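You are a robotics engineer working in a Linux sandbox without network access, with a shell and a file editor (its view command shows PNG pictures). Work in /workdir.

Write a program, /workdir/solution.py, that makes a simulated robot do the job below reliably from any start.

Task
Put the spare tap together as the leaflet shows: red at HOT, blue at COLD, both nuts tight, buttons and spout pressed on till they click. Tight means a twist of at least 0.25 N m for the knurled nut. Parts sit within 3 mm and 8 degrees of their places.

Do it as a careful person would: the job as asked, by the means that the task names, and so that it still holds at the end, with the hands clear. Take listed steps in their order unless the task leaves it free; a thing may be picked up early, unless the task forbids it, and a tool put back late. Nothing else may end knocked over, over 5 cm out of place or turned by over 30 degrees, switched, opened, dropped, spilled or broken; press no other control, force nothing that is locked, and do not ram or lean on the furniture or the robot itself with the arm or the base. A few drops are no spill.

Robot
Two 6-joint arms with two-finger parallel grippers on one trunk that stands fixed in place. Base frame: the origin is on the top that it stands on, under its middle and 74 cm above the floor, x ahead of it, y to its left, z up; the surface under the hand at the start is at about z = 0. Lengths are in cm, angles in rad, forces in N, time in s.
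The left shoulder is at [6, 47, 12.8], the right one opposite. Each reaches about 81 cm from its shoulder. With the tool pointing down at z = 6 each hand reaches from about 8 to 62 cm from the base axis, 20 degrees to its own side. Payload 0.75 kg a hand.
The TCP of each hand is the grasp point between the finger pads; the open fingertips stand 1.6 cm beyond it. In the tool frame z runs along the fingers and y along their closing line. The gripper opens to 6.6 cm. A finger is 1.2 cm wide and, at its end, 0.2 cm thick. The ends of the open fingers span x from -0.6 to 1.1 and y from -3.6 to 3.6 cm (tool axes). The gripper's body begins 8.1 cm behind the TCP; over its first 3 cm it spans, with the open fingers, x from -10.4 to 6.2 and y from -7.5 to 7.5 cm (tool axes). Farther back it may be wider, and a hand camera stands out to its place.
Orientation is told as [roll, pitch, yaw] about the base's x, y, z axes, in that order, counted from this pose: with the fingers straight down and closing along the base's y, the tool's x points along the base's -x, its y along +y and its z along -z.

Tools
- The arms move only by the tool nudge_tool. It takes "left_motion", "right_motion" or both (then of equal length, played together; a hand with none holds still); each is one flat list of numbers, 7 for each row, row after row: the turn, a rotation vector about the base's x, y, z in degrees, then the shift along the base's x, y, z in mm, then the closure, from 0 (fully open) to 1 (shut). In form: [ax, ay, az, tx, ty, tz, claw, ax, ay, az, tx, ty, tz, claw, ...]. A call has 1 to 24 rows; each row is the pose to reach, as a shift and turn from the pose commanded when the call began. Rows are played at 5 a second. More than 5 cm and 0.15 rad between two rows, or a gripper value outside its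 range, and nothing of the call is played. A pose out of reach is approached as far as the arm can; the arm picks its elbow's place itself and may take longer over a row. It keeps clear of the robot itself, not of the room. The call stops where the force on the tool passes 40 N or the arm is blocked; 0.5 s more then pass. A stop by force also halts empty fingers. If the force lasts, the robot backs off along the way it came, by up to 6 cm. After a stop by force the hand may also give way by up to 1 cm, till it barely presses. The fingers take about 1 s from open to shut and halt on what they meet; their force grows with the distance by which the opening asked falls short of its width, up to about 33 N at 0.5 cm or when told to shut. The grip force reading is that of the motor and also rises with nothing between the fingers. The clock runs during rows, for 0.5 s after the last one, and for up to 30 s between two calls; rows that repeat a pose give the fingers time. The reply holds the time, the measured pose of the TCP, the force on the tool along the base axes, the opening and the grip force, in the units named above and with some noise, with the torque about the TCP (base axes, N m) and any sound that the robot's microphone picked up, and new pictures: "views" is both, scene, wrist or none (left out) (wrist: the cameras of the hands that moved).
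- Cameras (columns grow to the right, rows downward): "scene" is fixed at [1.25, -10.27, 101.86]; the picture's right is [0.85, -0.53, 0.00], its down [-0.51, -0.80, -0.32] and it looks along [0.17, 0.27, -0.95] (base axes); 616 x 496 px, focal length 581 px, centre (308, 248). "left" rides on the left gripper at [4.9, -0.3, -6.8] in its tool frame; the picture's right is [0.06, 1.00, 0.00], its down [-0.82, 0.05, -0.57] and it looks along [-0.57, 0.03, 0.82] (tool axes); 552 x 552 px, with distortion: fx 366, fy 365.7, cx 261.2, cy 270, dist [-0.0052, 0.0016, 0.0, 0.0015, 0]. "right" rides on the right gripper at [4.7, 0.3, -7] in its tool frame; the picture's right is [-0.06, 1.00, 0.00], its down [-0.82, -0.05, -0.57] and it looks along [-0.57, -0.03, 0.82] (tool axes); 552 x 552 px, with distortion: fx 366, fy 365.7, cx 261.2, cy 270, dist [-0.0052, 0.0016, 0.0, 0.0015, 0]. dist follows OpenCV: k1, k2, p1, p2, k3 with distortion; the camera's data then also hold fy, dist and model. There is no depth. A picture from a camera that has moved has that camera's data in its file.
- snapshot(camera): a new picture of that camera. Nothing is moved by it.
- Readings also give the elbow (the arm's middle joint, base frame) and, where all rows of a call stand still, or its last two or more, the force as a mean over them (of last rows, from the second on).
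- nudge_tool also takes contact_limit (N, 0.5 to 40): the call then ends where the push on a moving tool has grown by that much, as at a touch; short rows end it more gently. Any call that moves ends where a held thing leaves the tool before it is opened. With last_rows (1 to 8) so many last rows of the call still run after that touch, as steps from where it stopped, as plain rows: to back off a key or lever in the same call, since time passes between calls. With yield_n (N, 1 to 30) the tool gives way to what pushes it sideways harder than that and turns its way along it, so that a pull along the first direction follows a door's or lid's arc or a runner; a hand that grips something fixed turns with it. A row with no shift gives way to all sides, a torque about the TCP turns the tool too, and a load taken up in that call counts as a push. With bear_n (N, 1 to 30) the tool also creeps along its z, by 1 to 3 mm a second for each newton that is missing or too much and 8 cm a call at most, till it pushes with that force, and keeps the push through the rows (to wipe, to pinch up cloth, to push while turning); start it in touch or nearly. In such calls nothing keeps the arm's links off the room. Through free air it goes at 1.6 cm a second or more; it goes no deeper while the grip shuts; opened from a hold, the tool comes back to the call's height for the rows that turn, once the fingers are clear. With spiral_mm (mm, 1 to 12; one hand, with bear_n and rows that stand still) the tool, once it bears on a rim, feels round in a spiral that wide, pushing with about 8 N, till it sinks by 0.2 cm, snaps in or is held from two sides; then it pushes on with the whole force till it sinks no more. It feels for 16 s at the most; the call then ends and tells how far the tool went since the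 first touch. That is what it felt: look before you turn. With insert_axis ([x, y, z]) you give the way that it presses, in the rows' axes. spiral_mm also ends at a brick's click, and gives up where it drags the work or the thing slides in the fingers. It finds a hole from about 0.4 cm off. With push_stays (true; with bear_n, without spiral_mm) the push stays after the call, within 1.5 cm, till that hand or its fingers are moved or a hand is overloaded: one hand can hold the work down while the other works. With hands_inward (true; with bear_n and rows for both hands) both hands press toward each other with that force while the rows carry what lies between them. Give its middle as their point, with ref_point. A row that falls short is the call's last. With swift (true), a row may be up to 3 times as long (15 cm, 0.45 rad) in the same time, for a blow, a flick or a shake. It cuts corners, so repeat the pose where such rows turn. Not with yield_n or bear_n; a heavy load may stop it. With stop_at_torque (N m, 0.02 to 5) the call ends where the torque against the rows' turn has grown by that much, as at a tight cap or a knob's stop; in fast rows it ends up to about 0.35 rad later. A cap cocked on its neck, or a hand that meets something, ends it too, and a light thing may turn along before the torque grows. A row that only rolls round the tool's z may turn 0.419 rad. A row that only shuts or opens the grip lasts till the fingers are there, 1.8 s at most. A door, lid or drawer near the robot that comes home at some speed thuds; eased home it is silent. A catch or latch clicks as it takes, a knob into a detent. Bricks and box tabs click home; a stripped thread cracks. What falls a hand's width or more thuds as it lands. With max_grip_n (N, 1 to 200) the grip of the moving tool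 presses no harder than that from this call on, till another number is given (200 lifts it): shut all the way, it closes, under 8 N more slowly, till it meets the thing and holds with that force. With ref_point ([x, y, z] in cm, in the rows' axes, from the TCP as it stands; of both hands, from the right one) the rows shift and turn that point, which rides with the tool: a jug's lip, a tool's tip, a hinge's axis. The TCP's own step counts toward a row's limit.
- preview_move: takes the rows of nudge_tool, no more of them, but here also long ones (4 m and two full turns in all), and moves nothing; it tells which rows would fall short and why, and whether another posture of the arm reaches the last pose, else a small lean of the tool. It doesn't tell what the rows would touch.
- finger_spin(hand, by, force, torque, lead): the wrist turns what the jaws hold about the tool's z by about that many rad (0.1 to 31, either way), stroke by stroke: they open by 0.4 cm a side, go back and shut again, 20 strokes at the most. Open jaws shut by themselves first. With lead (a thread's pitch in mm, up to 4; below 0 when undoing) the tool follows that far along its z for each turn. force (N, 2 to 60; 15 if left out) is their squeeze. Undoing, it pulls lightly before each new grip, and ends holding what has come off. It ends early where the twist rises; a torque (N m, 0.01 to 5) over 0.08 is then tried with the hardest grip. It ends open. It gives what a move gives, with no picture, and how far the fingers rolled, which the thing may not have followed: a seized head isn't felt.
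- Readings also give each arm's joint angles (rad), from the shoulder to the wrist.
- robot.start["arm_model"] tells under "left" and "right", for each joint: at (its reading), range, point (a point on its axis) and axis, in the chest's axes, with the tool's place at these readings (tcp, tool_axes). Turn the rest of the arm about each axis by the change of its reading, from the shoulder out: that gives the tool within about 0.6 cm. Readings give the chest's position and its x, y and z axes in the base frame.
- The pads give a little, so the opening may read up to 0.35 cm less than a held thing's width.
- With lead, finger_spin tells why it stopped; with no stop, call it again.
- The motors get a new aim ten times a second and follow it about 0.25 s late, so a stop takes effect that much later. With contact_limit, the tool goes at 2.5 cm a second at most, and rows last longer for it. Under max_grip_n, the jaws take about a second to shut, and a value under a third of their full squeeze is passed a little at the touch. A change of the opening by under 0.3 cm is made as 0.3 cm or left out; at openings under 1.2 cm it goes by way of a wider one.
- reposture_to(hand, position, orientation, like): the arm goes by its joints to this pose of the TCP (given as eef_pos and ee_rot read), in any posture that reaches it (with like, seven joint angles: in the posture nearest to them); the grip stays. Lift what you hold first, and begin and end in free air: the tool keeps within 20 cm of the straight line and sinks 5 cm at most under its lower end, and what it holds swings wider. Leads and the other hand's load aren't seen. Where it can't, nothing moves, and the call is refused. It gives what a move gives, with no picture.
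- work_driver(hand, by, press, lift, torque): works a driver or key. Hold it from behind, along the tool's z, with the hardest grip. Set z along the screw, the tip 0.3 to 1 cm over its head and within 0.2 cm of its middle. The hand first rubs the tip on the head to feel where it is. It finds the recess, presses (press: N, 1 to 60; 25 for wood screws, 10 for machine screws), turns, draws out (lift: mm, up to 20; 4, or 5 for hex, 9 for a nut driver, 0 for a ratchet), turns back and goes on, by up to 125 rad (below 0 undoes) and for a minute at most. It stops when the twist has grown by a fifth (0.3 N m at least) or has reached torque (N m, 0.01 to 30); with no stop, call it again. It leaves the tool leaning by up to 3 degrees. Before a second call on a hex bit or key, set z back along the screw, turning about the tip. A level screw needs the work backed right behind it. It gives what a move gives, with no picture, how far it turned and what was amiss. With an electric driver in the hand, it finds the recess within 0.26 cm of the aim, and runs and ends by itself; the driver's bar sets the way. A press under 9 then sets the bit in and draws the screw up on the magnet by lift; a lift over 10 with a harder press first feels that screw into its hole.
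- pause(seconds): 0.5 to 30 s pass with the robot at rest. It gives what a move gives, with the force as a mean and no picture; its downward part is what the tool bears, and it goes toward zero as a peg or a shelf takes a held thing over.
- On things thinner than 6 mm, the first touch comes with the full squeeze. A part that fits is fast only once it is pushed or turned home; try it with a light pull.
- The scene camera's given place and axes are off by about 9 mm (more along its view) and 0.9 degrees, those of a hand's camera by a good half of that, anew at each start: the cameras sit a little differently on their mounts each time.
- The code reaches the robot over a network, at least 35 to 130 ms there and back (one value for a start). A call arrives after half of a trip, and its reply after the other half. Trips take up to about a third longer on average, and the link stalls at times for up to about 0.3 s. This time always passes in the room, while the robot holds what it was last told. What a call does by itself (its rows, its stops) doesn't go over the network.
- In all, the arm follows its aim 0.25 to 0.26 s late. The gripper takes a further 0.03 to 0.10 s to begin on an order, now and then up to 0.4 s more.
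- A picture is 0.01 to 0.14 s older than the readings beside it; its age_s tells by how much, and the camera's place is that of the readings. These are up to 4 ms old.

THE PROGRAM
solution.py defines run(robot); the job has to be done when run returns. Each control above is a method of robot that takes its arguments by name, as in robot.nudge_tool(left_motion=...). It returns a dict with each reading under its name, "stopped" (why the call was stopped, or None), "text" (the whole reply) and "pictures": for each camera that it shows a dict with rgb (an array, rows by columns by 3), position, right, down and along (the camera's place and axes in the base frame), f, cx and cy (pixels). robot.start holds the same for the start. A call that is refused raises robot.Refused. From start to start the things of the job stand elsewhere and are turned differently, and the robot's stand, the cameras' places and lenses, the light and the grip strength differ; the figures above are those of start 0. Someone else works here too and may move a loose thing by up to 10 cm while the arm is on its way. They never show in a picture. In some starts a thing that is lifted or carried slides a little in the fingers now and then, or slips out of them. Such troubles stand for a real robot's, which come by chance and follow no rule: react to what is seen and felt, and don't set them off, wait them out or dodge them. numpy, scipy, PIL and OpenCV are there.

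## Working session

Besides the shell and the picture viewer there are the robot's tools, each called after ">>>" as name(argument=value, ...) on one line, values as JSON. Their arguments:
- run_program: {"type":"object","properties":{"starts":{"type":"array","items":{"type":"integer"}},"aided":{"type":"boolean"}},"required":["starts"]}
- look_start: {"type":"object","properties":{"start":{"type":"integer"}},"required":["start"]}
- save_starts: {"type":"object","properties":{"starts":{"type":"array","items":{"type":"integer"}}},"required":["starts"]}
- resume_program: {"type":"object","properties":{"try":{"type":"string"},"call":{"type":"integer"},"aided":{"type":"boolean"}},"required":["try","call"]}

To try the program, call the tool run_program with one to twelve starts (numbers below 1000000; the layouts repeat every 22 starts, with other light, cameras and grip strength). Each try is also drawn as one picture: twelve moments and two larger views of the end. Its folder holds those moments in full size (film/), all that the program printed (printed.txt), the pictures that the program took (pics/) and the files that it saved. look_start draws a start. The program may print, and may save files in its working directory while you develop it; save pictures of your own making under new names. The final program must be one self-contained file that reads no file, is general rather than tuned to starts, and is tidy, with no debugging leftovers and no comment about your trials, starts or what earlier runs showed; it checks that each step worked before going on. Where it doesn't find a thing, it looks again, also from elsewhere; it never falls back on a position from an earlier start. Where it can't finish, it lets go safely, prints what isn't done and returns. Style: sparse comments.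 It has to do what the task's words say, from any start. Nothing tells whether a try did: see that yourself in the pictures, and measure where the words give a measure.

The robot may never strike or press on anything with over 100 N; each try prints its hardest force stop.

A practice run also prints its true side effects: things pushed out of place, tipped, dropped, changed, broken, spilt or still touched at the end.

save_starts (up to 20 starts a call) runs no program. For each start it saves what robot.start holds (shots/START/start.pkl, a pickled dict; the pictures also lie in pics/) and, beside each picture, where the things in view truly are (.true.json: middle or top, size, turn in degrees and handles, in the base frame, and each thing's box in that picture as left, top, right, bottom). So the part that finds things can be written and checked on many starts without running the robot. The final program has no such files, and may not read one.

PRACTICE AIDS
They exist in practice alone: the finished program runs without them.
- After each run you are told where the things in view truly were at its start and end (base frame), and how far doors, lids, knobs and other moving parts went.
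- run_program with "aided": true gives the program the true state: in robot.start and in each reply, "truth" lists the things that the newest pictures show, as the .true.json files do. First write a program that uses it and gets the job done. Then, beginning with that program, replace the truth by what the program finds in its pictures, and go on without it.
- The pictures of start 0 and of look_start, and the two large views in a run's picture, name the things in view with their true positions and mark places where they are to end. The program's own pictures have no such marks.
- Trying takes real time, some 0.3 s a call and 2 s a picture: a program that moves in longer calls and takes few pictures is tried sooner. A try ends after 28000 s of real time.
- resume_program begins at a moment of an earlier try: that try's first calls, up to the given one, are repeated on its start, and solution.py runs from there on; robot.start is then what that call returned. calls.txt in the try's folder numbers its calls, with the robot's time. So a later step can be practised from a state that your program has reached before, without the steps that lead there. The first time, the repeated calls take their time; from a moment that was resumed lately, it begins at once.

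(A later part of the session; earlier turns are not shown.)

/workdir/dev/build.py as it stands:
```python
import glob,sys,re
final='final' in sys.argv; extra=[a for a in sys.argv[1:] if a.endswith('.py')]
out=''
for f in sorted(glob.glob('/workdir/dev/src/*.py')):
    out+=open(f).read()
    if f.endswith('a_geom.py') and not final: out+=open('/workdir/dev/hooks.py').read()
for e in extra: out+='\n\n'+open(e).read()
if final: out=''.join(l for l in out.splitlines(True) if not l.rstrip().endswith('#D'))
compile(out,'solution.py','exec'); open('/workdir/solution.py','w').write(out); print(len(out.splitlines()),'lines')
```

```bash
cd /workdir; python dev/build.py final; cp solution.py dev/final_048.py; diff dev/final_047.py dev/final_048.py | head; sed -n 494,662p runs/047_start770047/log.txt | cut -c1-220 | grep -v " look \| fit " | head -120
```

```text
2378 lines
 194 DROP blue cartridge chaos [19.52 -1.6  13.72]
 195 TEXT nudge_tool ['heard: thud']
 197 TROUBLE chaos 
 197 remove blue cartridge [19.7  -1.53 16.88]
~ 198 right route [0, np.int32(1)] leeway 0 0 [18.92 -4.12 22.2 ]
~ 200 right LOOK [18.98 -4.01 22.16]
~ 200   saw deck q 0.80 n 54 chi 0 d 35 [-0.02  0.04 -0.   -0.02 -0.01  0.04]
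~ 200   saw flange q 0.59 n 39 chi 0 d 31 [-0.01  0.02 -0.04 -0.    0.03 -0.08]
~ 200   saw nut q 0.87 n 32 chi 0 d 32 [ 0.17 -0.02 -0.04 -0.01 -0.   -0.09]
~ 200   saw cartridge stand q 0.88 n 46 chi 0 d 33 [ 0.04  0.05 -0.22 -0.    0.03  0.05]
~ 200   saw red button q 0.90 n 13 chi 0 d 34 [ 0.13  0.06 -0.03  0.   -0.   -0.03]
~ 200   saw red cartridge q 0.80 n 8 chi 0 d 36 [-0.08 -0.08  0.1   0.03 -0.05  0.01]
~ 200   saw cover q 0.84 n 32 chi 0 d 44 [-0.15 -0.02 -0.04  0.02  0.    0.67]
~ 200   saw handle q 0.95 n 26 chi 0 d 49 [-0.1  -0.12 -0.11 -0.04 -0.01  0.02]
~ 200   saw blue button q 0.90 n 9 chi 0 d 52 [ 0.19 -0.12 -0.02 -0.01  0.    0.26]
~ 200     try flange merit 27.5 q 0.59 vis 1.00 bare 0.00 tilt 0
~ 200     try cover merit 12.0 q 0.24 vis 1.00 bare 0.00 tilt 0
~ 200     try handle merit 11.6 q 0.27 vis 1.00 bare 0.06 tilt 0
~ 200     try flange merit 30.1 q 0.59 vis 1.00 bare 0.00 tilt 0
~ 200     try blue button merit 3.3 q 0.53 vis 1.00 bare 0.00 tilt 0
~ 200   saw blue button q 0.53 n 9 chi 0 d 29 [-0.7  -0.94  0.01  0.01 -0.   -0.22]
 200 new blue button [13.55 -2.08  0.59] yaw -0 tilt 0 q 0.53 trust 0.50
~ 200 right route [0, np.int32(18), np.int32(1)] leeway 0 9 [14.86 -0.24 11.48]
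~ 203 right LOOK [15.08 -0.18 11.41]
~ 203 right route [0, np.int32(1)] leeway 0 0 [15.55  0.08 11.36]
~ 205 right LOOK [15.61  0.02 11.38]
~ 205 right route [0, np.int32(34), np.int32(1)] leeway 0 14 [14.26 -6.15 11.34]
~ 207 right LOOK [14.31 -6.35 11.34]
~ 207   saw blue button q 0.57 n 14 chi 22 d 19 [ 1.4   3.66  0.24  0.06 -0.04  2.09]
~ 207   saw nut q 0.84 n 29 chi 10 d 24 [-0.47 -2.22 -0.33 -0.11  0.03  0.38]
~ 207   saw cartridge stand q 0.95 n 17 chi 0 d 27 [-0.22  0.04 -0.01 -0.01 -0.    0.07]
~ 207   saw red button q 0.91 n 15 chi 1 d 27 [-0.2  -0.4  -0.08 -0.02 -0.01 -0.7 ]
~ 207   saw handle q 0.78 n 18 chi 0 d 47 [-0.06 -0.25 -0.14 -0.01  0.02 -0.32]
~ 207     pose blue cartridge [13.31 -2.18  2.91] tilt 12 gain -2.2 q 0.35 [0.44 0.43 0.17]
~ 207     pose blue cartridge [12.43 -2.77  1.96] tilt 23 gain -2.7 q 0.37 [0.46 0.44 0.22]
~ 207     pose blue cartridge [13.36 -2.81  0.47] tilt 48 gain -4.9 q 0.31 [0.31 0.34 0.29]
~ 207     pose blue cartridge [11.79 -3.41  0.78] tilt 100 gain 7.5 q 0.84 [0.86 0.86 0.79]
~ 207     pose blue cartridge [12.08 -3.28  0.12] tilt 120 gain 5.0 q 0.61 [0.75 0.71 0.38]
~ 207     pose blue cartridge [12.56 -2.62 -0.84] tilt 154 gain 2.2 q 0.39 [0.4  0.46 0.3 ]
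~ 207     pose blue cartridge [13.6  -2.35 -1.18] tilt 177 gain 1.5 q 0.40 [0.48 0.5  0.24]
~ 207     pose blue cartridge [11.78 -3.41  0.73] tilt 100 gain 7.4 q 0.84 [0.87 0.86 0.8 ]
~ 207     pose blue cartridge [11.77 -3.4   0.73] tilt 100 gain 7.8 q 0.91 [0.92 0.93 0.87]
~ 207     pose blue cartridge [11.79 -3.41  0.73] tilt 100 gain 7.1 q 0.82 [0.81 0.81 0.84]
~ 207     pose blue cartridge [11.79 -3.41  0.77] tilt 100 gain 7.3 q 0.81 [0.86 0.85 0.72]
~ 207     pose blue cartridge [11.98 -3.39  0.77] tilt 86 gain -6.4 q 0.34 [0.34 0.33 0.35]
~ 207     pose blue cartridge [11.91 -3.47  0.63] tilt 85 gain -6.1 q 0.32 [0.28 0.28 0.4 ]
~ 207     pose blue cartridge [11.94 -3.34  0.83] tilt 86 gain -7.1 q 0.29 [0.26 0.27 0.35]
~ 207     pose blue cartridge [11.93 -3.34  0.8 ] tilt 87 gain -7.9 q 0.26 [0.23 0.24 0.3 ]
 207 examined blue cartridge [11.77 -3.4   0.73] yaw -64 tilt 100 merit 7.0 q 0.91 3 ['blue button']
~ 207     pose blue button [13.81 -2.17  1.08] tilt 8 gain 4.0 q 0.44 [0.4  0.46 0.45]
 207 remove blue button [13.61 -1.89  0.6 ]
 207   -> True True [11.77 -3.4   0.79] 100
 207 TRUTH []
 207 plan blue cartridge [11.77 -3.4   0.79] 0 28 cost inf ('left', 0, array([39.89, -9.75,  4.48]), 0, True, False)
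 207 plan blue cartridge [11.77 -3.4   0.79] 18 56 cost 34.1 ('left', -105, array([13.83, -1.46,  1.31]), 100, False, False)
~ 207 right route [0, np.int32(1)] leeway 0 0 [ 23.15 -50.09  26.22]
~ 208 left route [0, np.int32(1)] leeway 0 0 [14.43 -1.79 11.44]
~ 210 left LOOK [14.18 -1.95 11.56]
~ 210   saw blue cartridge q 0.94 n 60 chi 0 d 19 [-0.08  0.1  -0.19  0.28 -0.43 -1.23]
~ 210   saw nut q 0.92 n 54 chi 1 d 24 [-0.19 -0.36  0.84 -0.22  0.01 -0.06]
~ 212 left LOOK [13.98 -1.99  4.41]
~ 212   saw blue cartridge q 0.93 n 81 chi 7 d 13 [-0.25  0.59  0.27 -0.38 -0.14 -2.26]
~ 213 left adjust [-1.48 -1.08  0.08 -0.03  0.19  0.05] want [ 0.    0.    0.   -8.39 -3.33  2.3 ] got [ 0.02 -0.07  4.97 -7.02 -9.35  8.01] lag [ 0.89  6.21  1.96  4.72  2.65 -2.91] [ 0.9 -1.6  1.6]
~ 215 left adjust [-1.74 -2.37 -2.3  -0.17 -0.15 -0.12] want [ -4.63   0.     8.72   0.   -23.09  -1.24] got [ -0.83   0.89  15.34   1.72 -23.1   -2.32] lag [ 4.11  3.62  2.88 -2.71  3.59  5.35] [ 0.1 -0.7  1.2]
~ 216 left adjust [-1.78 -2.75  2.34  0.17  0.05 -0.28] want [-4.45  0.   -7.48  0.    0.    0.  ] got [-3.41  1.76 -5.02 -0.26 -2.23 -1.63] lag [ 3.08  5.38 18.91 -2.97  1.36  3.72] [-1.5  5.5 -0.4]
~ 217 left adjust [-0.44 -0.56  1.79  0.47  0.1  -0.2 ] want [ 0.    0.   -6.57 -2.41  8.39  3.34] got [-0.77 -0.88  0.02 -6.55  2.49  5.  ] lag [  2.31   4.5   24.52   0.03 -13.36  -2.57] [-1.   6.  -0.3]
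~ 218 left adjust [ 1.25 -0.62  1.27  0.47 -0.24 -0.01] want [ 0.    0.   -4.97  6.21  3.88 -3.14] got [-1.02  1.39 -6.73 10.24  7.02 -3.81] lag [ 1.3   5.89 20.12  0.15 -7.85  4.57] [-1.1  5.9 -0.6]
 218 pick blue cartridge left [ 0.37 -0.31  0.21 -0.34  0.06  0.14] [-1.1  5.9 -0.6]
 219 gap 2.76 33.2
 219 TROUBLE the blue cartridge was not gripped 
 221 plan blue cartridge [11.76 -3.34  0.79] 0 28 cost inf ('left', 0, array([39.88, -9.75,  4.48]), 0, True, False)
 221 plan blue cartridge [11.76 -3.34  0.79] 18 56 cost 34.2 ('left', 105, array([14.96, -5.67,  1.3 ]), 100, False, False)
~ 221 left route [0, np.int32(40), np.int32(1)] leeway 0 3 [15.03 -1.38 11.38]
~ 224 left LOOK [15.03 -1.32 11.55]
~ 224   saw deck q 0.92 n 89 chi 0 d 33 [-0.1  -0.02 -0.21  0.04  0.08  0.01]
~ 224   saw blue cartridge q 0.88 n 68 chi 9 d 18 [ 1.05 -0.54  0.79 -0.47 -1.2   0.26]
~ 224   saw nut q 0.86 n 19 chi 3 d 22 [ 0.25  0.74  0.11 -0.   -0.01  0.31]
~ 224   saw cartridge stand q 0.98 n 68 chi 1 d 26 [ 0.49 -0.46 -0.34  0.25  0.01 -0.08]
~ 224   saw cover q 0.92 n 35 chi 1 d 38 [-0.13  0.39  0.06  0.03 -0.03 -0.33]
~ 226 left LOOK [14.56 -1.89  4.23]
~ 226   saw blue cartridge q 0.75 n 87 chi 6 d 11 [ 0.54  0.1   0.54 -0.54 -0.95  0.06]
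~ 226   saw cartridge stand q 0.98 n 77 chi 2 d 22 [ 0.51 -0.86 -0.63  0.43  0.    0.05]
~ 227 left adjust [-1.24  0.44  0.8   0.1  -0.01 -0.41] want [ 0.    0.    0.   -5.47  3.19  9.  ] got [-0.38 -0.    3.58 -5.84  3.61  5.24] lag [ 3.08  9.68  2.61  2.95 -6.79 -7.35] [ 0.7 -0.8  0.9]
~ 228 left adjust [ 0.48 -1.12  1.71 -0.21 -0.39 -0.19] want [ 0.    0.    0.    1.26 -5.69  3.51] got [-1.98  4.12 -2.39  1.31  0.41  6.65] lag [ 1.1  13.79  0.21 -1.75  7.45 -2.7 ] [0.  4.1 1. ]
~ 229 left adjust [ 1.16 -0.77  3.1  -0.31 -0.33  0.33] want [ 0.   -6.19  0.    5.06 -1.8  -7.2 ] got [-1.21 -5.63  1.78  7.2  -7.53 -9.41] lag [-0.11 45.07  1.99  0.36  0.62  2.4 ] [ 1.8 -8.4 -0.4]
~ 231 left adjust [ 0.64 -1.14 -3.47 -0.02 -0.29 -0.  ] want [ 0.    7.06  0.    1.8  -9.58  0.  ] got [ -0.02   3.88   2.95   0.07 -16.01   0.46] lag [-1.27  2.04  7.78 -2.22 -4.63 -1.77] [ 0.9 -1.5  2.2]
~ 232 left adjust [ 0.08  0.77 -0.81  0.48 -0.15 -0.07] want [0.   0.   2.38 1.34 0.   0.  ] got [ 0.58  2.28 13.82 -0.43 -1.59  0.37] lag [-0.69  4.32 11.   -3.35 -6.22 -1.39] [ 0.1 -3.1  1.4]
~ 233 left adjust [ 0.8  -3.73  4.18 -0.33 -0.33 -0.1 ] want [  0.     0.   -14.91   0.79   5.6    0.  ] got [  0.16  -0.08 -14.48   0.45   7.41   0.58] lag [-0.53  4.24 20.57 -3.6  -7.7  -0.81] [-0.7  6.7 -0.3]
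 233 pick blue cartridge left [-0.29  0.44  0.13 -0.06  0.25 -0.02] [-0.7  6.7 -0.3]
 234 gap 2.76 33.2
 234 TROUBLE the blue cartridge was not gripped 
 236 plan blue cartridge [11.73 -3.4   0.79] 0 28 cost inf ('left', 0, array([39.88, -9.74,  4.48]), 0, True, False)
 236 plan blue cartridge [11.73 -3.4   0.79] 18 56 cost 34.8 ('right', -120, array([14.96, -5.67,  1.3 ]), 99, False, False)
~ 236 left route [0, np.int32(1)] leeway 0 0 [22.46 49.98 25.91]
~ 237 right route [0, np.int32(1)] leeway 0 0 [16.7  -0.49 10.92]
~ 240 right LOOK [16.6  -0.36 10.89]
~ 240   saw blue cartridge q 0.83 n 50 chi 7 d 19 [ 1.57 -0.3   1.15 -0.21  0.02 -0.12]
~ 240   saw nut q 0.94 n 38 chi 3 d 24 [-0.05  1.42  0.18 -0.03  0.04 -0.14]
~ 242 right LOOK [14.8  -1.72  4.6 ]
~ 242   saw blue cartridge q 0.83 n 67 chi 3 d 13 [ 0.59 -0.57  0.44 -0.54 -0.26 -0.71]
~ 243 right adjust [-1.95 -1.   -3.01 -0.53  0.47 -0.15] want [ 0.    0.   10.64  7.61 -7.09  0.  ] got [ 3.62 -1.4   3.55  0.21 -2.34  2.83] lag [ 0.71 39.67 -2.68 -9.19  2.81  2.84] [ 2.2  6.9 -1.1]
~ 244 right adjust [-0.16 -0.87 -2.71 -0.48  0.5  -0.18] want [ 0.    0.    7.54  0.   -6.41  2.1 ] got [ 0.24 -0.27  6.02  4.85 -3.08  4.1 ] lag [ 0.95 39.4  -1.36 -4.34  4.24 -2.79] [ 2.3  7.4 -0.6]
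~ 245 right adjust [ 1.19 -0.12 -1.49 -0.33  0.26  0.16] want [ 0.    0.    0.   -5.35 -1.29  0.  ] got [-0.28  0.59 -0.78 -7.55 -2.86  0.27] lag [ 0.67 39.99 -2.13 -2.6   2.08 -2.52] [ 1.8  6.2 -0.7]
~ 247 right adjust [-0.77 -1.59 -0.86  0.05 -0.25 -0.06] want [0.   0.   5.22 1.26 0.   0.  ] got [ 1.04  0.81  3.02  7.08 -0.14 -0.75] lag [-2.08  9.74 -6.3  -1.41  2.22 -1.61] [0.7 2.4 1.5]
~ 248 right adjust [ 1.32 -1.24 -0.14  0.14 -0.67  0.  ] want [ 0.    0.    0.   -8.13  2.79  2.3 ] got [  0.11  -1.51   4.02 -11.56   1.1    7.3 ] lag [-1.97  8.23 -2.28 -2.53 -6.2   1.41] [0.1 0.9 1.3]
~ 249 right adjust [-0.45  0.94  0.55  0.63 -0.08  0.11] want [ 0.    0.    0.    3.85 -3.06 -5.42] got [ 1.56  0.91  3.1   0.97 -4.39 -6.2 ] lag [-0.41  9.14  0.82 -8.16  0.3   3.5 ] [0.3 0.  1.2]
~ 250 right adjust [ 0.47  0.93  1.86  0.5  -0.17 -0.23] want [ 0.    0.   -6.81  0.    5.34  3.62] got [-0.28  1.23 -6.61  3.48  7.49 -0.15] lag [-0.69 10.37 11.89 -4.68 -3.97 -4.71] [-2.7 -6.2  0.4]
~ 251 right adjust [ 0.93  0.27  0.36  0.54 -0.41 -0.24] want [ 0.    0.   -2.16 -3.88  0.    3.24] got [-0.13  0.12 -0.96 -0.07  0.83  0.1 ] lag [-0.82 10.5  13.02  1.37 -3.14 -6.34] [-1.9 -4.5  0.7]
~ 252 right adjust [ 0.83  0.17  0.16  0.54 -0.41 -0.24] want [ 0.    0.   -1.64 -3.62  0.    2.96] got [-0.56 -0.1  -0.15  1.15 -0.58 -1.52] lag [-1.38 10.4  14.02  4.6  -3.72 -9.56] [-1.4 -5.1  0.1]
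 252 pick blue cartridge right [-0.42 -0.46  0.24 -0.23 -0.64 -0.19] [-1.4 -5.1  0.1]
 253 gap 2.76 32.8
 253 TROUBLE the blue cartridge was not gripped 
 255 plan blue cartridge [11.75 -3.43  0.79] 0 28 cost inf ('left', 0, array([39.89, -9.73,  4.48]), 0, True, False)
 255 plan blue cartridge [11.75 -3.43  0.79] 18 56 cost 34.7 ('right', -105, array([13.83, -1.46,  1.3 ]), 99, False, False)
~ 255 right route [0, np.int32(3), np.int32(1)] leeway 0 3 [14.47 -1.84 11.43]
~ 257 right LOOK [14.52 -2.02 11.16]
~ 257   saw blue cartridge q 0.94 n 61 chi 20 d 19 [-2.39 -0.05  0.58  0.97  0.5   0.38]
~ 257   saw nut q 0.96 n 31 chi 6 d 23 [ 0.88 -0.91  0.43 -0.04  0.01  0.37]
~ 259 right LOOK [13.71 -2.37  4.46]
~ 259   saw blue cartridge q 0.95 n 90 chi 10 d 12 [-1.1  -0.16  0.63  0.24  0.72  1.62]
```

```bash
cd /workdir; cat dev/src/f_world.py
```

```text
# ------------------------------------------------------------------- world

ON_TOP = ([0.4, 0.4, 0.02], [0.3, 0.3, 8])
TABLE_TOP = Model().box((-4, -58, 0), (70, 60, 0.1), TABLE).done()
ROBOT = Model()
ROBOT.loft([circle(5.5, 0, 12), circle(5.5, 12, 12), circle(4.5, 70, 12)], DARK)
for _y in (-47, 47):
    ROBOT.loft([circle(10.8, 0, 12), circle(10.8, 1.6, 12)], DARK, (6, _y, 0))
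    ROBOT.loft([circle(7.5, 0, 12), circle(7.5, 17, 12)], DARK, (6, _y, 0))
ROBOT.done()
DECK_TRIM = Model().box((-4.6, -14.5, 0), (-4.5, 14.5, DECK_TOP), WHITE)  # its labels and its brass
DECK_TRIM.pieces += [piece for piece in DECK.model.pieces if piece[2] == BRASS]
SIDES = [turn(EX, 90), turn(EX, -90)]
TIPPED = turn(EY, -35.4)  # the spout does not stand upright; it tips on to its mouth


class Thing:
    """A thing that has been seen. Its pose counts from its parent: the table (None), the deck or an arm."""

    def __init__(self, kalman, kind, T, cov):
        self.kalman, self.kind, self.model = kalman, kind, kind.model
        self.local, self.parent, self.fixed = T, None, False
        self.fresh, self.askew = True, False  # found since the survey and not examined; not upright on the table
        self.nearest, self.seen_in = np.inf, None
        self.credit = self.quality = self.visible = self.bare = 0.0
        kalman.add(self, cov)

    def pose(self):
        return self.local if self.parent is None else self.parent.pose() @ self.local

    def jacobian(self):
        J = self.kalman.rows(self, np.eye(6))
        return J if self.parent is None else J + adjoint(inv(self.local)) @ self.parent.jacobian()

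    def amend(self, step):
        self.local = self.local @ twist(step)

    def attach(self, parent, T, cov):
        self.parent, self.local = parent, T if parent is None else inv(parent.pose()) @ T
        self.kalman.loosen(self.slot, cov, 0.0)

    def middle(self):
        return apply(self.pose(), self.model.centre)

    def play(self):
        """How it may have moved unseen."""
        if self.kind is DECK or self.fixed:
            return spread(0.001, 0.01)
        if self.parent is None and self.kind is not SPOUT and not self.askew:
            return spread(*ON_TOP, self.pose())
        return spread(0.25, 4)


def rests(kind):
    """The ways in which a kind of thing may be found on the table."""
    if kind is SPOUT:
        upright = kind.resting(np.eye(4))
        return [kind.resting(R) for R in (*SIDES, turn(EY, -16), TIPPED)] + [shifted(upright, 1.4 * EZ)]
    return [kind.resting(np.eye(4))]


def credit(found, visible, away):
    """How far a fit can be trusted to tell what a thing is."""
    return found.quality * min(visible / 0.9, 1) * min(25 / away, 1) ** 0.5


def overlap(kind, T, other, O):
    """The share of a thing at T that lies within another at O."""
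    return (other.model.clearance(apply(inv(O) @ T, kind.model.probes), 0.1) < 0).mean()


def blobs(mask):
    """The connected patches of a mask, the largest first."""
    count, labels, stats, _ = cv2.connectedComponentsWithStats(cv2.morphologyEx(mask, cv2.MORPH_CLOSE, np.ones((5, 5))))
    return (labels == k for k in sorted(range(1, count), key=lambda k: -stats[k, 4]) if stats[k, 4] >= 45)


class Patch:
    """A patch of a picture that may show a fallen part."""

    def __init__(self, view, C, others, free, blob):
        self.view, self.C, self.others, self.free, self.blob = view, C, others, free, blob
        self.centre = np.argwhere(blob).mean(0)[::-1]
        ray = view.rays(self.centre)
        away = min(cast(others, ray[None])[0][0], C[2, 3] / max(-C[2, :3] @ ray, 0.1)) - 1
        self.spot, self.scale = apply(C, ray * away), view.f / away

    def could_be(self, kind):
        return self.view.looks[kind.colour][self.blob].sum() / self.scale ** 2 > (1.8 if kind.colour == BRASS else 0.3)

    @cached_property
    def evidence(self):
        near = cv2.dilate(self.blob.astype(np.uint8), np.ones((9, 9)), iterations=3) > 0
        return Evidence(self.view, self.free & near, max(int(self.scale / 5 + 0.5), 1))

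    def match(self, kind, T, slide):
        """How many square cm of it a part at T accounts for, sliding so far, and the pixel at which its middle then lies."""
        T = inv(self.C) @ T
        gain, offset = self.evidence.match(kind.model, T, kind.colour, slide * self.scale)
        return gain / self.scale ** 2, self.view.project(apply(T, kind.model.centre)) + offset


def crossing(patches, pixels):
    """Where the rays through these pixels of the patches' pictures meet."""
    A, b = 0.003 * np.eye(3), 0.003 * patches[-1].spot
    for patch, pixel in zip(patches, pixels):
        ray = patch.C[:3, :3] @ patch.view.rays(pixel)
        across = np.eye(3) - np.outer(ray, ray)
        A, b = A + across, b + across @ patch.C[:3, 3]
    return np.linalg.solve(A, b)


def likely_poses(kind, patches):
    """For each of several tilts, the pose whose silhouettes best cover these patches."""
    middle, model = crossing(patches, [patch.centre for patch in patches]), kind.model
    for lean in (0, 25, 50, 90, 130, 155, 180):
        yaw_step, roll_step = (30, 30) if lean % 180 else (360, 15)
        poses = [pose(middle) @ turn(EZ, yaw) @ turn(EY, lean) @ turn(EZ, roll) @ pose(-model.centre)
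                 for yaw in range(0, 360, yaw_step) for roll in range(0, kind.symmetry or 1, roll_step)]
        T, matches = max(((T, [patch.match(kind, T, 0.4 * model.radius) for patch in patches]) for T in poses),
                         key=lambda option: sum(gain for gain, _ in option[1]))
        yield shifted(T, crossing(patches, [pixel for _, pixel in matches]) - middle)


def fit_patches(kind, T, patches):
    """Refine a pose from several pictures at once. Returns its merit, the quality of the fits and the pose."""
    for loose, reaches in ((1.0, (16, 10)), (0.6, (10, 5)), (0.25, (5, 3))):
        cov = adjoint(pose(kind.model.centre)) @ spread(0.4 * loose, 10 * loose) @ adjoint(pose(kind.model.centre)).T
        fits = [fit(p.view, kind.model, inv(p.C) @ T, cov, p.others, reaches, detail=30) for p in patches]
        infos = [np.linalg.solve(np.eye(6) + found.info @ spread(0.1, 1), found.info) for found in fits]
        pull = sum(info @ untwist(inv(T) @ p.C @ found.T) for info, p, found in zip(infos, patches, fits))
        T = T @ twist(np.linalg.solve(sum(infos) + np.linalg.inv(4 * cov), pull))
    gain = np.mean([patch.match(kind, T, 0.2)[0] for patch in patches])
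    quality = np.mean([found.quality for found in fits])
    note("    pose", kind.name, apply(T, kind.model.centre), "tilt %.0f gain %.1f q %.2f" % (tilt(T), gain, quality), np.array([f.quality for f in fits]), level=2)  #D
    return gain * quality, quality, T


def best_fit(kind, starts, patches):
    return max((fit_patches(kind, T, patches) for T in starts), key=lambda option: option[0])


class World:
    """What the hand cameras have seen so far."""

    def __init__(self, kalman):
        self.kalman, self.things, self.doubts = kalman, [], []
        self.fallen, self.patches = [], []
        self.cells = np.array([(x, y, 1.0) for x in np.arange(-1, 67, 3) for y in np.arange(-54, 57, 3)])
        self.cells = self.cells[ROBOT.clearance(self.cells) > 0]
        self.unseen = np.ones(len(self.cells), bool)

    def find(self, kind):
        return [t for t in self.things if t.kind is kind]

    def add(self, kind, T, cov):
        self.things.append(Thing(self.kalman, kind, T, cov))
        return self.things[-1]

    def remove(self, thing):
        note("remove", thing.kind.name, thing.middle())  #D
        self.things.remove(thing)
        self.kalman.remove(thing)

    def lose(self, thing):
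        self.doubts.append(thing.middle())
        self.remove(thing)

    def bodies(self, arm, but=()):
        base = inv(arm.camera())
        return [(t.model, base @ t.pose()) for t in self.things if t not in but]

    def expect(self, thing, arm):
        """Pose of a thing in a hand's camera, its derivative by the filter's state, and its covariance."""
        O = thing.pose()
        J = thing.jacobian() - adjoint(inv(O) @ arm.pose()) @ arm.jacobian()
        return inv(arm.camera()) @ O, J, J @ self.kalman.P @ J.T + spread(0.002, 0.01)

    def absorb(self, thing, arm, found):
        T, J, cov = self.expect(thing, arm)
        ray = inv(T)[:3, 3] - thing.model.centre
        size = min(thing.model.radius, 3 if thing.kind is LEAFLET else 15)
        floor = spread(0.01 + 0.0006 * norm(ray) + 0.1 * (thing.kind is LEAFLET), 1.3 / size)
        floor[:3, :3] += np.outer(ray, ray) * (0.002 + 0.015 / size) ** 2
        blur = np.linalg.inv(np.eye(6) + found.info @ floor)
        info, moved = blur @ found.info, untwist(inv(T) @ found.T)
        surprise = moved @ np.linalg.solve(np.eye(6) + info @ cov, info @ moved)
        if surprise > 30 and thing.kind is DECK:
            self.kalman.loosen(arm.slot[17:], arm.DRIFT * min(surprise / 10, 25))
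        elif surprise > 30 and thing.fixed:
            return
        elif surprise > 30:
            self.kalman.loosen(thing.slot, thing.play())
        self.kalman.correct(J, info, info @ moved + blur @ found.pull)
        note("  saw", thing.kind.name, "q %.2f n %.0f chi %.0f" % (found.quality, found.amount, surprise), "d %.0f" % norm(ray), moved * [10, 10, 10, 57, 57, 57], level=1 if surprise > 30 else 2)  #D

    def track(self, view, arm, thing):
        """Look for a known thing where it should be. False if the picture speaks against it."""
        T, _, cov = self.expect(thing, arm)
        away, others = norm(apply(T, thing.model.centre)), self.bodies(arm, [thing])
        visible, bare = view.agreement(thing.model, T, others)
        thing.visible, thing.bare, thing.quality = visible, bare, 0.0
        if visible < 0.12 or away > 55 + 2 * thing.model.radius:
            return True
        cov = 2 * cov + 0.25 * thing.play()
        doubt = view.f * np.sqrt(np.trace(cov[:3, :3]) + np.trace(cov[3:, 3:]) * thing.model.radius ** 2 / 4) / away
        found = fit(view, thing.model, T, cov, others, [r for r in (25, 12) if r < 4 * doubt] + [5, 3],
                    detail=16 * (thing.parent is not None or thing.askew))
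        thing.quality = found.quality
        if found.quality > 0.45 and found.amount > 6 and (visible > 0.4 or thing.parent or not thing.kind.loose):
            self.absorb(thing, arm, found)
            thing.seen_in, thing.credit = view, max(thing.credit, credit(found, visible, away))
            return True
        note("  no fit", thing.kind.name, "vis %.2f bare %.2f q %.2f n %.0f d %.0f" % (visible, bare, found.quality, found.amount, away), level=1 if visible > 0.5 else 2)  #D
        if thing.parent is None and thing.kind in ON_TABLE and visible > 0.5 and bare > 0.6 and doubt < 15:
            self.lose(thing)
        thing.credit *= 0.8 if visible > 0.5 else 1
        return visible < 0.5

    def slid(self, view, arm, evidence, kind, poses, slide):
        """The best of these poses after sliding each over the table to where the picture has it."""
        C = arm.camera()
        (gain, offset), T = max(((evidence.match(kind.model, inv(C) @ T, kind.colour, slide), T) for T in poses),
                                key=lambda m: m[0][0])
        at = apply(T, kind.model.centre * [1, 1, kind is not LEAFLET])
        ray = C[:3, :3] @ view.rays(view.project(apply(inv(C), at)) + offset)
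        return gain, shifted(T, C[:3, 3] + ray * (at[2] - C[2, 3]) / min(ray[2], -0.1) - at)

    def refined(self, view, arm, evidence, kind, T, step):
        for step, slide in ((step / 2, 0.04), (step / 4, 0.02)):
            here = pose(apply(T, kind.model.centre))
            poses = [here @ turn(EZ, a) @ inv(here) @ T for a in ((-step, 0, step) if kind.symmetry else (0,))]
            gain, T = self.slid(view, arm, evidence, kind, poses, slide * view.f)
        return gain, T

    def unexplained(self, view, arm, but=()):
        free = (view.blocked < 0.01) & (view.mask(TABLE_TOP, inv(arm.camera())) > 0)
        for model, T in self.bodies(arm, but):
            free &= view.mask(model, T, 2 + int(0.15 * view.f / max(norm(apply(T, model.centre)), 10))) == 0
        return free

    def discover_fixture(self, view, arm, kind, xs, ys):
        evidence = Evidence(view, self.unexplained(view, arm), 4)
        poses = [standing(x, y, yaw) for x in xs for y in ys for yaw in range(-30, 31, 10)]
        T = self.refined(view, arm, evidence, kind, self.slid(view, arm, evidence, kind, poses, 50)[1], 10)[1]
        thing = self.add(kind, T, spread([3, 3, 0.02], [0.03, 0.03, 5]))
        T, _, cov = self.expect(thing, arm)
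        found = fit(view, kind.model, T, cov, self.bodies(arm, [thing]), (25, 18, 12, 5, 3))
        vague = np.sqrt(np.linalg.inv(found.info + np.linalg.inv(spread([3, 3, 0.02], [0.1, 0.1, 5]))).diagonal()[:2].max())
        note("fixture", kind.name, thing.local[:2, 3], heading(thing.local), "q %.2f n %.0f vague %.2f" % (found.quality, found.amount, vague))  #D
        if found.quality > (0.6 if kind is DECK else 0.3) and found.amount > 25 and vague < 0.2:
            self.absorb(thing, arm, found)
        else:
            self.remove(thing)

    def identify(self, view, arm, free, blob, unsure):
        """The kind and pose that best account for a patch of the picture, and how far that can be trusted."""
        C, (rows, columns), others = arm.camera(), np.nonzero(blob), self.bodies(arm, unsure)
        ray = C[:3, :3] @ view.rays(np.array([columns.mean(), rows.mean()]))
        away = (C[2, 3] - 1.5) / max(-ray[2], 0.1)
        scale, spot = view.f / away, C[:3, 3] + ray * away
        area = {m: view.looks[m][blob].sum() / scale ** 2 for m in (BRASS, RED, BLUE, WOOD)}
        if away > 55 or sum(area.values()) < 0.8:
            return None
        evidence = Evidence(view, free & (cv2.dilate(blob.astype(np.uint8), np.ones((9, 9)), iterations=3) > 0),
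                            max(int(scale / 5 + 0.5), 1))
        slide, options = 0.5 * max(np.ptp(rows), np.ptp(columns)) + scale, []
        for kind in ON_TABLE:
            least = {BRASS: 22 if kind is SPOUT else 4, WOOD: 15}.get(kind.colour, 0.25)
            if area[kind.colour] > least:
                step = 15 if kind.symmetry != 180 or kind.colour == WOOD else 30
                for rest in rests(kind):
                    level = apply(rest, kind.model.centre)[2]
                    at = (spot + ray * (level - 1.5) / ray[2]) * [1, 1, 0]
                    poses = [pose(at) @ turn(EZ, yaw) @ rest for yaw in range(0, kind.symmetry or 1, step)]
                    options.append((*self.slid(view, arm, evidence, kind, poses, slide), kind, step))
        options.sort(key=lambda o: -o[0])
        guesses = [(kind, self.refined(view, arm, evidence, kind, T, step)[1], 1.0)
                   for gain, T, kind, step in options[:4] if gain > 0.55 * options[0][0]]
        guesses += [(t.kind, t.pose(), 1.1) for t in unsure if blob[view.mask(t.model, inv(C) @ t.pose()) > 0].any()]
        most, best = 0, None
        for kind, T, favour in guesses:
            cov = spread([0.5, 0.5, 0.6], 8) if kind is SPOUT else spread([0.5, 0.5, 0.15], [0.7, 0.7, 10], T)
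            found = fit(view, kind.model, inv(C) @ T, cov, others, (12, 8, 5, 3) if scale > 14 else (8, 5, 3))
            merit = evidence.match(kind.model, found.T, kind.colour, 0)[0] * (0.3 + found.quality) * favour
            visible, bare = view.agreement(kind.model, found.T, others)
            note("    try", kind.name, "merit %.1f q %.2f vis %.2f bare %.2f tilt %.0f" % (merit / scale ** 2, found.quality, visible, bare, tilt(T)), level=2)  #D
            if found.quality > 0.45 and visible > (0.35 if kind is SPOUT_STAND else 0.6) and bare < 0.25 and merit > most:
                most, best = merit, (kind, T, found, credit(found, visible, away))
        if best is None and sum(area.values()) > 1.5 and TABLE_TOP.clearance(spot[None] * [1, 1, 0])[0] < 0.5:
            self.doubts.append(spot)
        return best

    def admit(self, view, arm, kind, T, found, trust):
        """Enter what a picture shows, in place of what was thought to be there unless that was seen better."""
        O = arm.camera() @ found.T
        middle, known = apply(O, kind.model.centre), [t for t in self.things if t.parent is None and t.kind in ON_TABLE]
        shares = [max(overlap(kind, O, t.kind, t.pose()), overlap(t.kind, t.pose(), kind, O)) for t in known]
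        rivals = [t for t, share in zip(known, shares) if share > (0.02 if t.kind is kind else 0.2)]
        same = [t for t in rivals if t.kind is kind and t.seen_in is view and norm(t.middle() - middle) < 0.5
                and min(angle(V, O) for V in kind.variants(t.pose(), 10)) < 17]
        if not same and any(t.credit > trust and (t.kind is not kind or t.seen_in is view) for t in rivals):
            return None
        for rival in rivals:
            if rival not in same[:1]:
                self.remove(rival)
        if not same:
            same = [self.add(kind, T, spread(1.0, 10) if kind is SPOUT else spread([1, 1, 0.02], [0.3, 0.3, 15], T))]
            self.absorb(same[0], arm, found)
            note("new", kind.name, same[0].middle(), "yaw %.0f tilt %.0f q %.2f trust %.2f" % (heading(same[0].pose()), tilt(same[0].pose()), found.quality, trust))  #D
        thing = same[0]
        thing.seen_in, thing.nearest, thing.credit = view, norm(apply(found.T, kind.model.centre)), max(thing.credit, trust)
        return thing

    def discover(self, view, arm, unsure):
        """Account for whatever else lies on the table in this picture."""
        free = self.unexplained(view, arm, unsure)
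        stuff = sum(view.looks[m] for m in (BRASS, RED, BLUE, WOOD)) > 0.5
        todo = cv2.morphologyEx((stuff & free).astype(np.uint8), cv2.MORPH_OPEN, np.ones((3, 3)))
        for _ in range(14):
            blob = next(blobs(todo), None)
            if blob is None:
                break
            best = self.identify(view, arm, free, blob, unsure)
            thing = best and self.admit(view, arm, *best)
            if thing is None:
                todo[blob] = 0
                continue
            unsure = [t for t in unsure if t is not thing and t in self.things]
            covered = view.mask(thing.model, best[2].T, 3) > 0
            todo[covered if todo[covered & blob].sum() > 20 else covered | blob] = 0
            free &= ~covered

    def strays(self, view, arm):
        """The patches that no well-known thing accounts for, also on top of the deck and the stands."""
        C, deck = arm.camera(), self.find(DECK)[0]
        fresh = [t for t in self.things if t.fresh and t.kind.loose and t.parent is None]
        free = self.unexplained(view, arm, [*fresh, deck, *self.find(SPOUT_STAND), *self.find(CARTRIDGE_STAND)])
        free &= view.mask(DECK_TRIM, inv(C) @ deck.pose(), 5) == 0
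        stuff = free & (sum(view.looks[m] for m in (BRASS, RED, BLUE)) > 0.5)
        stuff = cv2.morphologyEx(stuff.astype(np.uint8), cv2.MORPH_OPEN, np.ones((3, 3)))
        return [Patch(view, C, self.bodies(arm, fresh), free, blob) for blob in itertools.islice(blobs(stuff), 8)]

    def recognise(self, kind, patches):
        """Work out how a part of this kind lies from patches that show it from several sides, and enter it."""
        middle = crossing(patches, [patch.centre for patch in patches])
        rivals = [t for t in self.things if t.fresh and t.parent is None and t.kind.loose
                  and norm(t.middle() - middle) < kind.model.radius + 1]
        starts = [*likely_poses(kind, patches)] + [t.pose() for t in rivals if t.kind is kind]
        T, centre = best_fit(kind, starts, patches)[2], pose(kind.model.centre)
        starts = [T @ centre @ turn(EX, flip) @ turn(EZ, roll) @ inv(centre)
                  for flip in (0, 180) for roll in range(0, kind.symmetry or 1, 45)]
        merit, quality, T = best_fit(kind, starts, patches)
        note("examined", kind.name, apply(T, kind.model.centre), "yaw %.0f tilt %.0f merit %.1f q %.2f" % (heading(T), tilt(T), merit, quality), len(patches), [t.kind.name for t in rivals])  #D
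        if quality < 0.5 or any(fit_patches(t.kind, t.pose(), patches)[0] > merit for t in rivals if t.kind is not kind):
            return
        for rival in rivals:
            self.remove(rival)
        rest = kind.settled(T)
        thing = self.add(kind, T, spread(0.25, 4)) if rest is None else self.add(kind, rest, spread(*ON_TOP, rest))
        thing.askew = rest is None or tilt(rest) > 1 or kind is SPOUT
        thing.fresh, thing.nearest, thing.credit = False, 0.0, 1.0
        note("  ->", rest is not None, thing.askew, thing.middle(), "%.0f" % tilt(thing.pose()))  #D

    def in_sight(self, view, C):
        """Which cells of the table a camera there would show well."""
        P = apply(inv(C), self.cells)
        clear = (P[:, 2] > 5) & (norm(P, axis=1) < 50) & view.inside(view.project(P))
        for d in (EX, -EX, EY, -EY):
            uv = view.project(P + 2.5 * d)
            clear &= view.inside(uv) & (view.sample(view.blocked, uv) < 0.01)
        large = [(t.model, inv(C) @ t.pose()) for t in self.things if t.kind in (DECK, LEAFLET, SPOUT)]
        clear[clear] = cast(large, unit(P[clear]))[0] > norm(P[clear], axis=1)
        return clear

    def look(self, arm, discover=True):
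        view, eye = arm.picture(), arm.camera()[:3, 3]
        note(arm.hand, "LOOK", arm.pose()[:3, 3], level=2)  #D
        unsure = []
        for thing in sorted(self.things, key=lambda t: (t.kind is not DECK, norm(t.middle() - eye))):
            agrees = self.track(view, arm, thing)
            if thing in self.things and thing.parent is None and thing.kind in ON_TABLE and not thing.askew:
                closer = thing.visible > 0.85 and norm(thing.middle() - eye) < 0.75 * thing.nearest
                if not agrees or closer and thing.kind.loose:
                    unsure.append(thing)
        if discover:
            self.discover(view, arm, unsure)
            self.unseen &= ~self.in_sight(view, arm.camera())
        self.patches = self.strays(view, arm) if self.fallen else []
        show(self, view, arm)  #D
        return view

    def obstacles(self, but=()):
        things = [t for t in self.things if t not in but and not isinstance(t.parent, Arm)]
        return [(t.model, inv(t.pose()), t.middle()) for t in things] + [(ROBOT, np.eye(4), ROBOT.centre)]


def clearance(points, obstacles, limit=3.0):
    lo, hi, least = points.min(0), points.max(0), limit
    for model, into, middle in obstacles:
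        if norm(np.clip(middle, lo, hi) - middle) < model.radius + least:
            least = min(least, model.clearance(apply(into, points), max(least, 0.1)).min())
    return least
```

```bash
cd /workdir; cat dev/src/b_models.py; ls runs/047_start770047/an | sed -n 30,70p | tr '\n' ' '
```

```text
DECK_TOP, SEAT_SPACING = 4.0, 10.0
SPOUT_WEIGHT, SPOUT_BALANCE = 4.5, (-1.6, 0, 6.0)
PEG_PLACES = (-2.75, 2.75)  # the spout stand has its peg at one of these
FULL_GAP = 6.6
PINCH = np.array([0.35, 0.0, 1.25])  # where the fingertips meet a part, in the tool frame


def deck_model():
    m = Model(0.35).loft([rect(4.5, 14.5, 2.3, 0.15), rect(4.5, 14.5, 3.9, 0.15), rect(4.4, 14.4, DECK_TOP, 0.1)], WHITE)
    for side in (-1, 0, 1):
        at = (0, side * SEAT_SPACING, DECK_TOP)
        m.loft([rect(2.2, 2.2, 0, 0.24), rect(2.2, 2.2, 0.42, 0.24), rect(2.12, 2.12, 0.5, 0.16)], BRASS, at)
        if side:
            m.loft([circle(1.55, 0.5), circle(1.55, 2.13), circle(1.44, 2.24)], BRASS, at)
            m.box((-4.5, 13.5 * side - 1, 0), (4.5, 13.5 * side + 1, 2.3), WOOD, fitted=False)
            m.box((-1.1, 15.6 * side - 1.1, 0), (1.1, 15.6 * side + 1.1, 0.3), WHITE, fitted=False)
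        else:
            m.loft([rect(0.87, 0.87, 0.5), rect(0.87, 0.87, 3.48), rect(0.67, 0.67, 3.68)], BRASS, at)
    return m


def leaflet_model():
    side = [(-9.6, 0.1), (-9.3, 0.1), (4.8, 26.3), (4.5, 26.3)]
    m = Model(0.8).loft([[(y, -x, z) for y, z in side] for x in (-21.1, 21.1)], WHITE)
    return m.box((-9.3, -21.1, 0), (9.6, 21.1, 0.3), WHITE, fitted=False)


def spout_stand_model():
    m = Model(0.3).box((-4, -6.25, 0), (4, 6.25, 1.4), WOOD)
    for y in PEG_PLACES:
        m.box((-0.8, y - 0.8, 1.4), (0.8, y + 0.8, 3.3), WOOD, fitted=False)
    return m


def cartridge_model(colour):
    m = Model(0.15).loft([circle(1.04, 0), circle(1.04, 1.7)], colour, creases=(1,))
    m.box((-1.44, -0.24, 1.1), (1.44, 0.24, 1.72), BRASS)
    m.loft([circle(0.65, 1.7, 16), circle(0.65, 3.07, 16)], BRASS)
    m.box((-0.38, -0.38, 3.07), (0.38, 0.38, 5.3), BRASS)
    return m.loft([circle(0.31, 5.3, 12), circle(0.31, 6.08, 12), circle(0.21, 6.25, 12)], BRASS, creases=(2,))


def slab_model(half, height, bevel, inset, taper=()):
    rings = [rect(half - by, half - by, z, 0.25) for by, z in taper or [(0, 0)]]
    rings += [rect(half, half, height - bevel, 0.25), rect(half - inset, half - inset, height, 0.22)]
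    return Model(0.15).loft(rings, BRASS, creases=range(len(rings)))


def disc_model(colour, *profile):
    return Model(0.15).loft([circle(radius, z) for radius, z in profile], colour, creases=(len(profile) - 1,))


def button_model(colour):
    return disc_model(colour, (0.99, 0), (0.99, 0.91), (0.87, 1.17)).hole(circle(0.36, 0, 16), -1)


def spout_model():
    m = Model(0.25).loft([rect(2.02, 2.02, 0, 0.2), rect(2.02, 2.02, 8.4, 0.2)], BRASS, creases=(0,))
    cap = [(2.04, 8.25, 0.2), (2.19, 8.4, 0.25), (2.19, 9.53, 0.25), (1.87, 9.97, 0.1)]
    m.loft([rect(half, half, z, r) for half, z, r in cap], BRASS, creases=(2, 3))
    outer = [(-1.9, 8.26), (-3.7, 9.61), (-5.6, 10.41), (-7.6, 10.63), (-9.5, 10.21), (-11.0, 9.26), (-12.15, 7.91)]
    inner = [(-1.9, 5.6), (-3.8, 7.76), (-5.6, 8.8), (-7.4, 9.17), (-9.0, 8.9), (-10.3, 8.14), (-11.11, 7.21)]
    w = 1.48
    m.loft([[(a, w, b), (a, -w, b), (c, -w, d), (c, w, d)] for (a, b), (c, d) in zip(outer, inner)], BRASS, convex=False)
    return m.loft([circle(0.65, 6.6, 8), circle(0.65, 7.7, 8)], DARK, (-10.7, 0, 0), fitted=False)


def finger_model(gap, root=-5.6):
    m = Model(0.15)
    for side in (1, -1):
        rings = []
        for z in (root, 1.6):
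            t = (1.6 - z) / 4.1
            x0, x1, y0, y1 = -0.13 - 1.485 * t, 0.87 + 0.81 * t, gap / 2 + 0.415 * t, gap / 2 + 0.16 + 1.82 * t
            rings.append([(x1, side * y1, z), (x0, side * y1, z), (x0, side * y0, z), (x1, side * y0, z)])
        m.loft(rings, DARK)
    m.done()
    m.n1[m.points[:, 2] < -2.2] = 0  # only the tapered ends are fitted
    return m


def block(lo, hi, cell=1.6):
    """Points that fill a box."""
    axes = [np.linspace(a, b, 2 + int((b - a) / cell)) for a, b in zip(lo, hi)]
    return np.stack(np.meshgrid(*axes), -1).reshape(-1, 3)


PALM = np.vstack([block((-3, -7.5, -11.1), (3, 7.5, -8.1), 2.2), block((-11.2, -2.4, -13.5), (-6, 2.4, -8.1), 2.8),
                  block((3, -1, -8.5), (6.2, 1, -6.0), 2.6), block((-3.5, -3.5, -22), (3.5, 3.5, -14), 4.1)])


def hand_points(gap):
    tips = block((0, 0, -1), (1, 1, 1), 0.6)
    points = []
    for z in (1.6, 1.0, 0.2, -1.0, -2.5, -4.0, -6.0):
        t = (1.6 - max(z, -4.0)) / 4.1
        x = -0.13 - 1.485 * t + tips[:, 0] * (1 + 2.3 * t + (z < -3))
        y = np.sign(tips[:, 2] + 0.01) * (gap / 2 + 0.415 * t + np.round(tips[:, 1]) * (0.16 + 1.4 * t))
        points.append(np.unique(np.c_[x, y, np.full(len(x), z)], axis=0))
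    return np.vstack(points + [PALM])


OPEN_HAND = hand_points(FULL_GAP)


class Kind:
    """A sort of thing: its shape, how many there are, and the turn about z that leaves it looking the same."""

    def __init__(self, name, model, colour, count=1, symmetry=0, loose=True):
        self.name, self.model, self.colour = name, model.done(), colour
        self.count, self.symmetry, self.loose = count, symmetry, loose
        self.size = norm(model.corners[:, :2], axis=1).max()

    def resting(self, R):
        """The pose with that orientation in which it stands on the table, its middle over the origin."""
        middle = R[:3, :3] @ self.model.centre
        return shifted(R, -np.r_[middle[:2], apply(R, self.model.corners)[:, 2].min()])

    def settled(self, T):
        """The pose in which it rests on the table close to T; None where T is propped on something."""
        faces, down, middle = ConvexHull(self.model.corners).equations, -T[2, :3], apply(T, self.model.centre)
        for face in faces[np.argsort(-faces @ np.r_[self.model.centre, 1]), :3]:
            if face @ down > np.cos(rad(12)):
                rest = shifted(self.resting(pose(R=T[:3, :3] @ rot(np.cross(face, down)))), middle * [1, 1, 0])
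                return rest if norm(apply(rest, self.model.centre) - middle) < 0.5 else None
        return None

    def variants(self, T, step=30):
        """The poses in which it looks the same."""
        return [T @ turn(EZ, yaw) for yaw in range(0, 360, self.symmetry or step)]


DECK = Kind("deck", deck_model(), WHITE, symmetry=180, loose=False)
LEAFLET = Kind("leaflet", leaflet_model(), WHITE, symmetry=360, loose=False)
SPOUT_STAND = Kind("spout stand", spout_stand_model(), WOOD, symmetry=180, loose=False)
SPOUT_STAND.model.probes = block((-3, -4.7, 0.7), (3, 4.7, 1.2), 5)  # its slab alone, as the spout may sit on the peg
CARTRIDGE_STAND = Kind("cartridge stand", Model(0.3).box((-5, -2.2, 0), (5, 2.2, 1.4), WOOD), WOOD, symmetry=180, loose=False)
RED_CARTRIDGE = Kind("red cartridge", cartridge_model(RED), RED, symmetry=180)
BLUE_CARTRIDGE = Kind("blue cartridge", cartridge_model(BLUE), BLUE, symmetry=180)
NUT = Kind("nut", disc_model(BRASS, (1.89, 0), (1.972, 0.1), (1.972, 1.41), (1.9, 1.62))
           .hole(circle(0.813, 1.62)).hole(circle(1.68, 0), -1), BRASS, 2)
COVER = Kind("cover", slab_model(2.6, 3.3, 0.4, 0.3).hole(circle(0.755, 3.3)).hole(rect(2.3, 2.3, 0), -1), BRASS, 2, 90)
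HANDLE = Kind("handle", slab_model(2.2, 2.1, 0.2, 0.2, [(0.6, 0), (0, 0.68)])
              .hole(rect(0.445, 0.445, 2.1)).hole(rect(0.55, 0.55, 0), -1), BRASS, 2, 90)
RED_BUTTON = Kind("red button", button_model(RED), RED)
BLUE_BUTTON = Kind("blue button", button_model(BLUE), BLUE)
FLANGE = Kind("flange", slab_model(2.7, 1.3, 0.31, 0.3)
              .hole(rect(0.968, 0.968, 1.3)).hole(rect(2.3, 2.3, 0), -1), BRASS, 1, 90)
SPOUT = Kind("spout", spout_model(), BRASS, symmetry=360)
CARTRIDGES, BUTTONS, STANDS = (RED_CARTRIDGE, BLUE_CARTRIDGE), (RED_BUTTON, BLUE_BUTTON), (SPOUT_STAND, CARTRIDGE_STAND)
ON_TABLE = (*CARTRIDGES, NUT, COVER, HANDLE, *BUTTONS, FLANGE, SPOUT, *STANDS)
0108.jpg 0110.jpg 0112.jpg 0114.jpg 0129.jpg 0137.jpg 0140.jpg 0143.jpg 0145.jpg 0147.jpg 0149.jpg 0162.jpg 0172.jpg 0176.jpg 0179.jpg 0181.jpg 0183.jpg 0185.jpg 0200.jpg 0203.jpg 0205.jpg 0207.jpg 0210.jpg 0212.jpg 0224.jpg 0226.jpg 0240.jpg 0242.jpg 0257.jpg 0259.jpg 0275.jpg 0277.jpg 0286.jpg 
```

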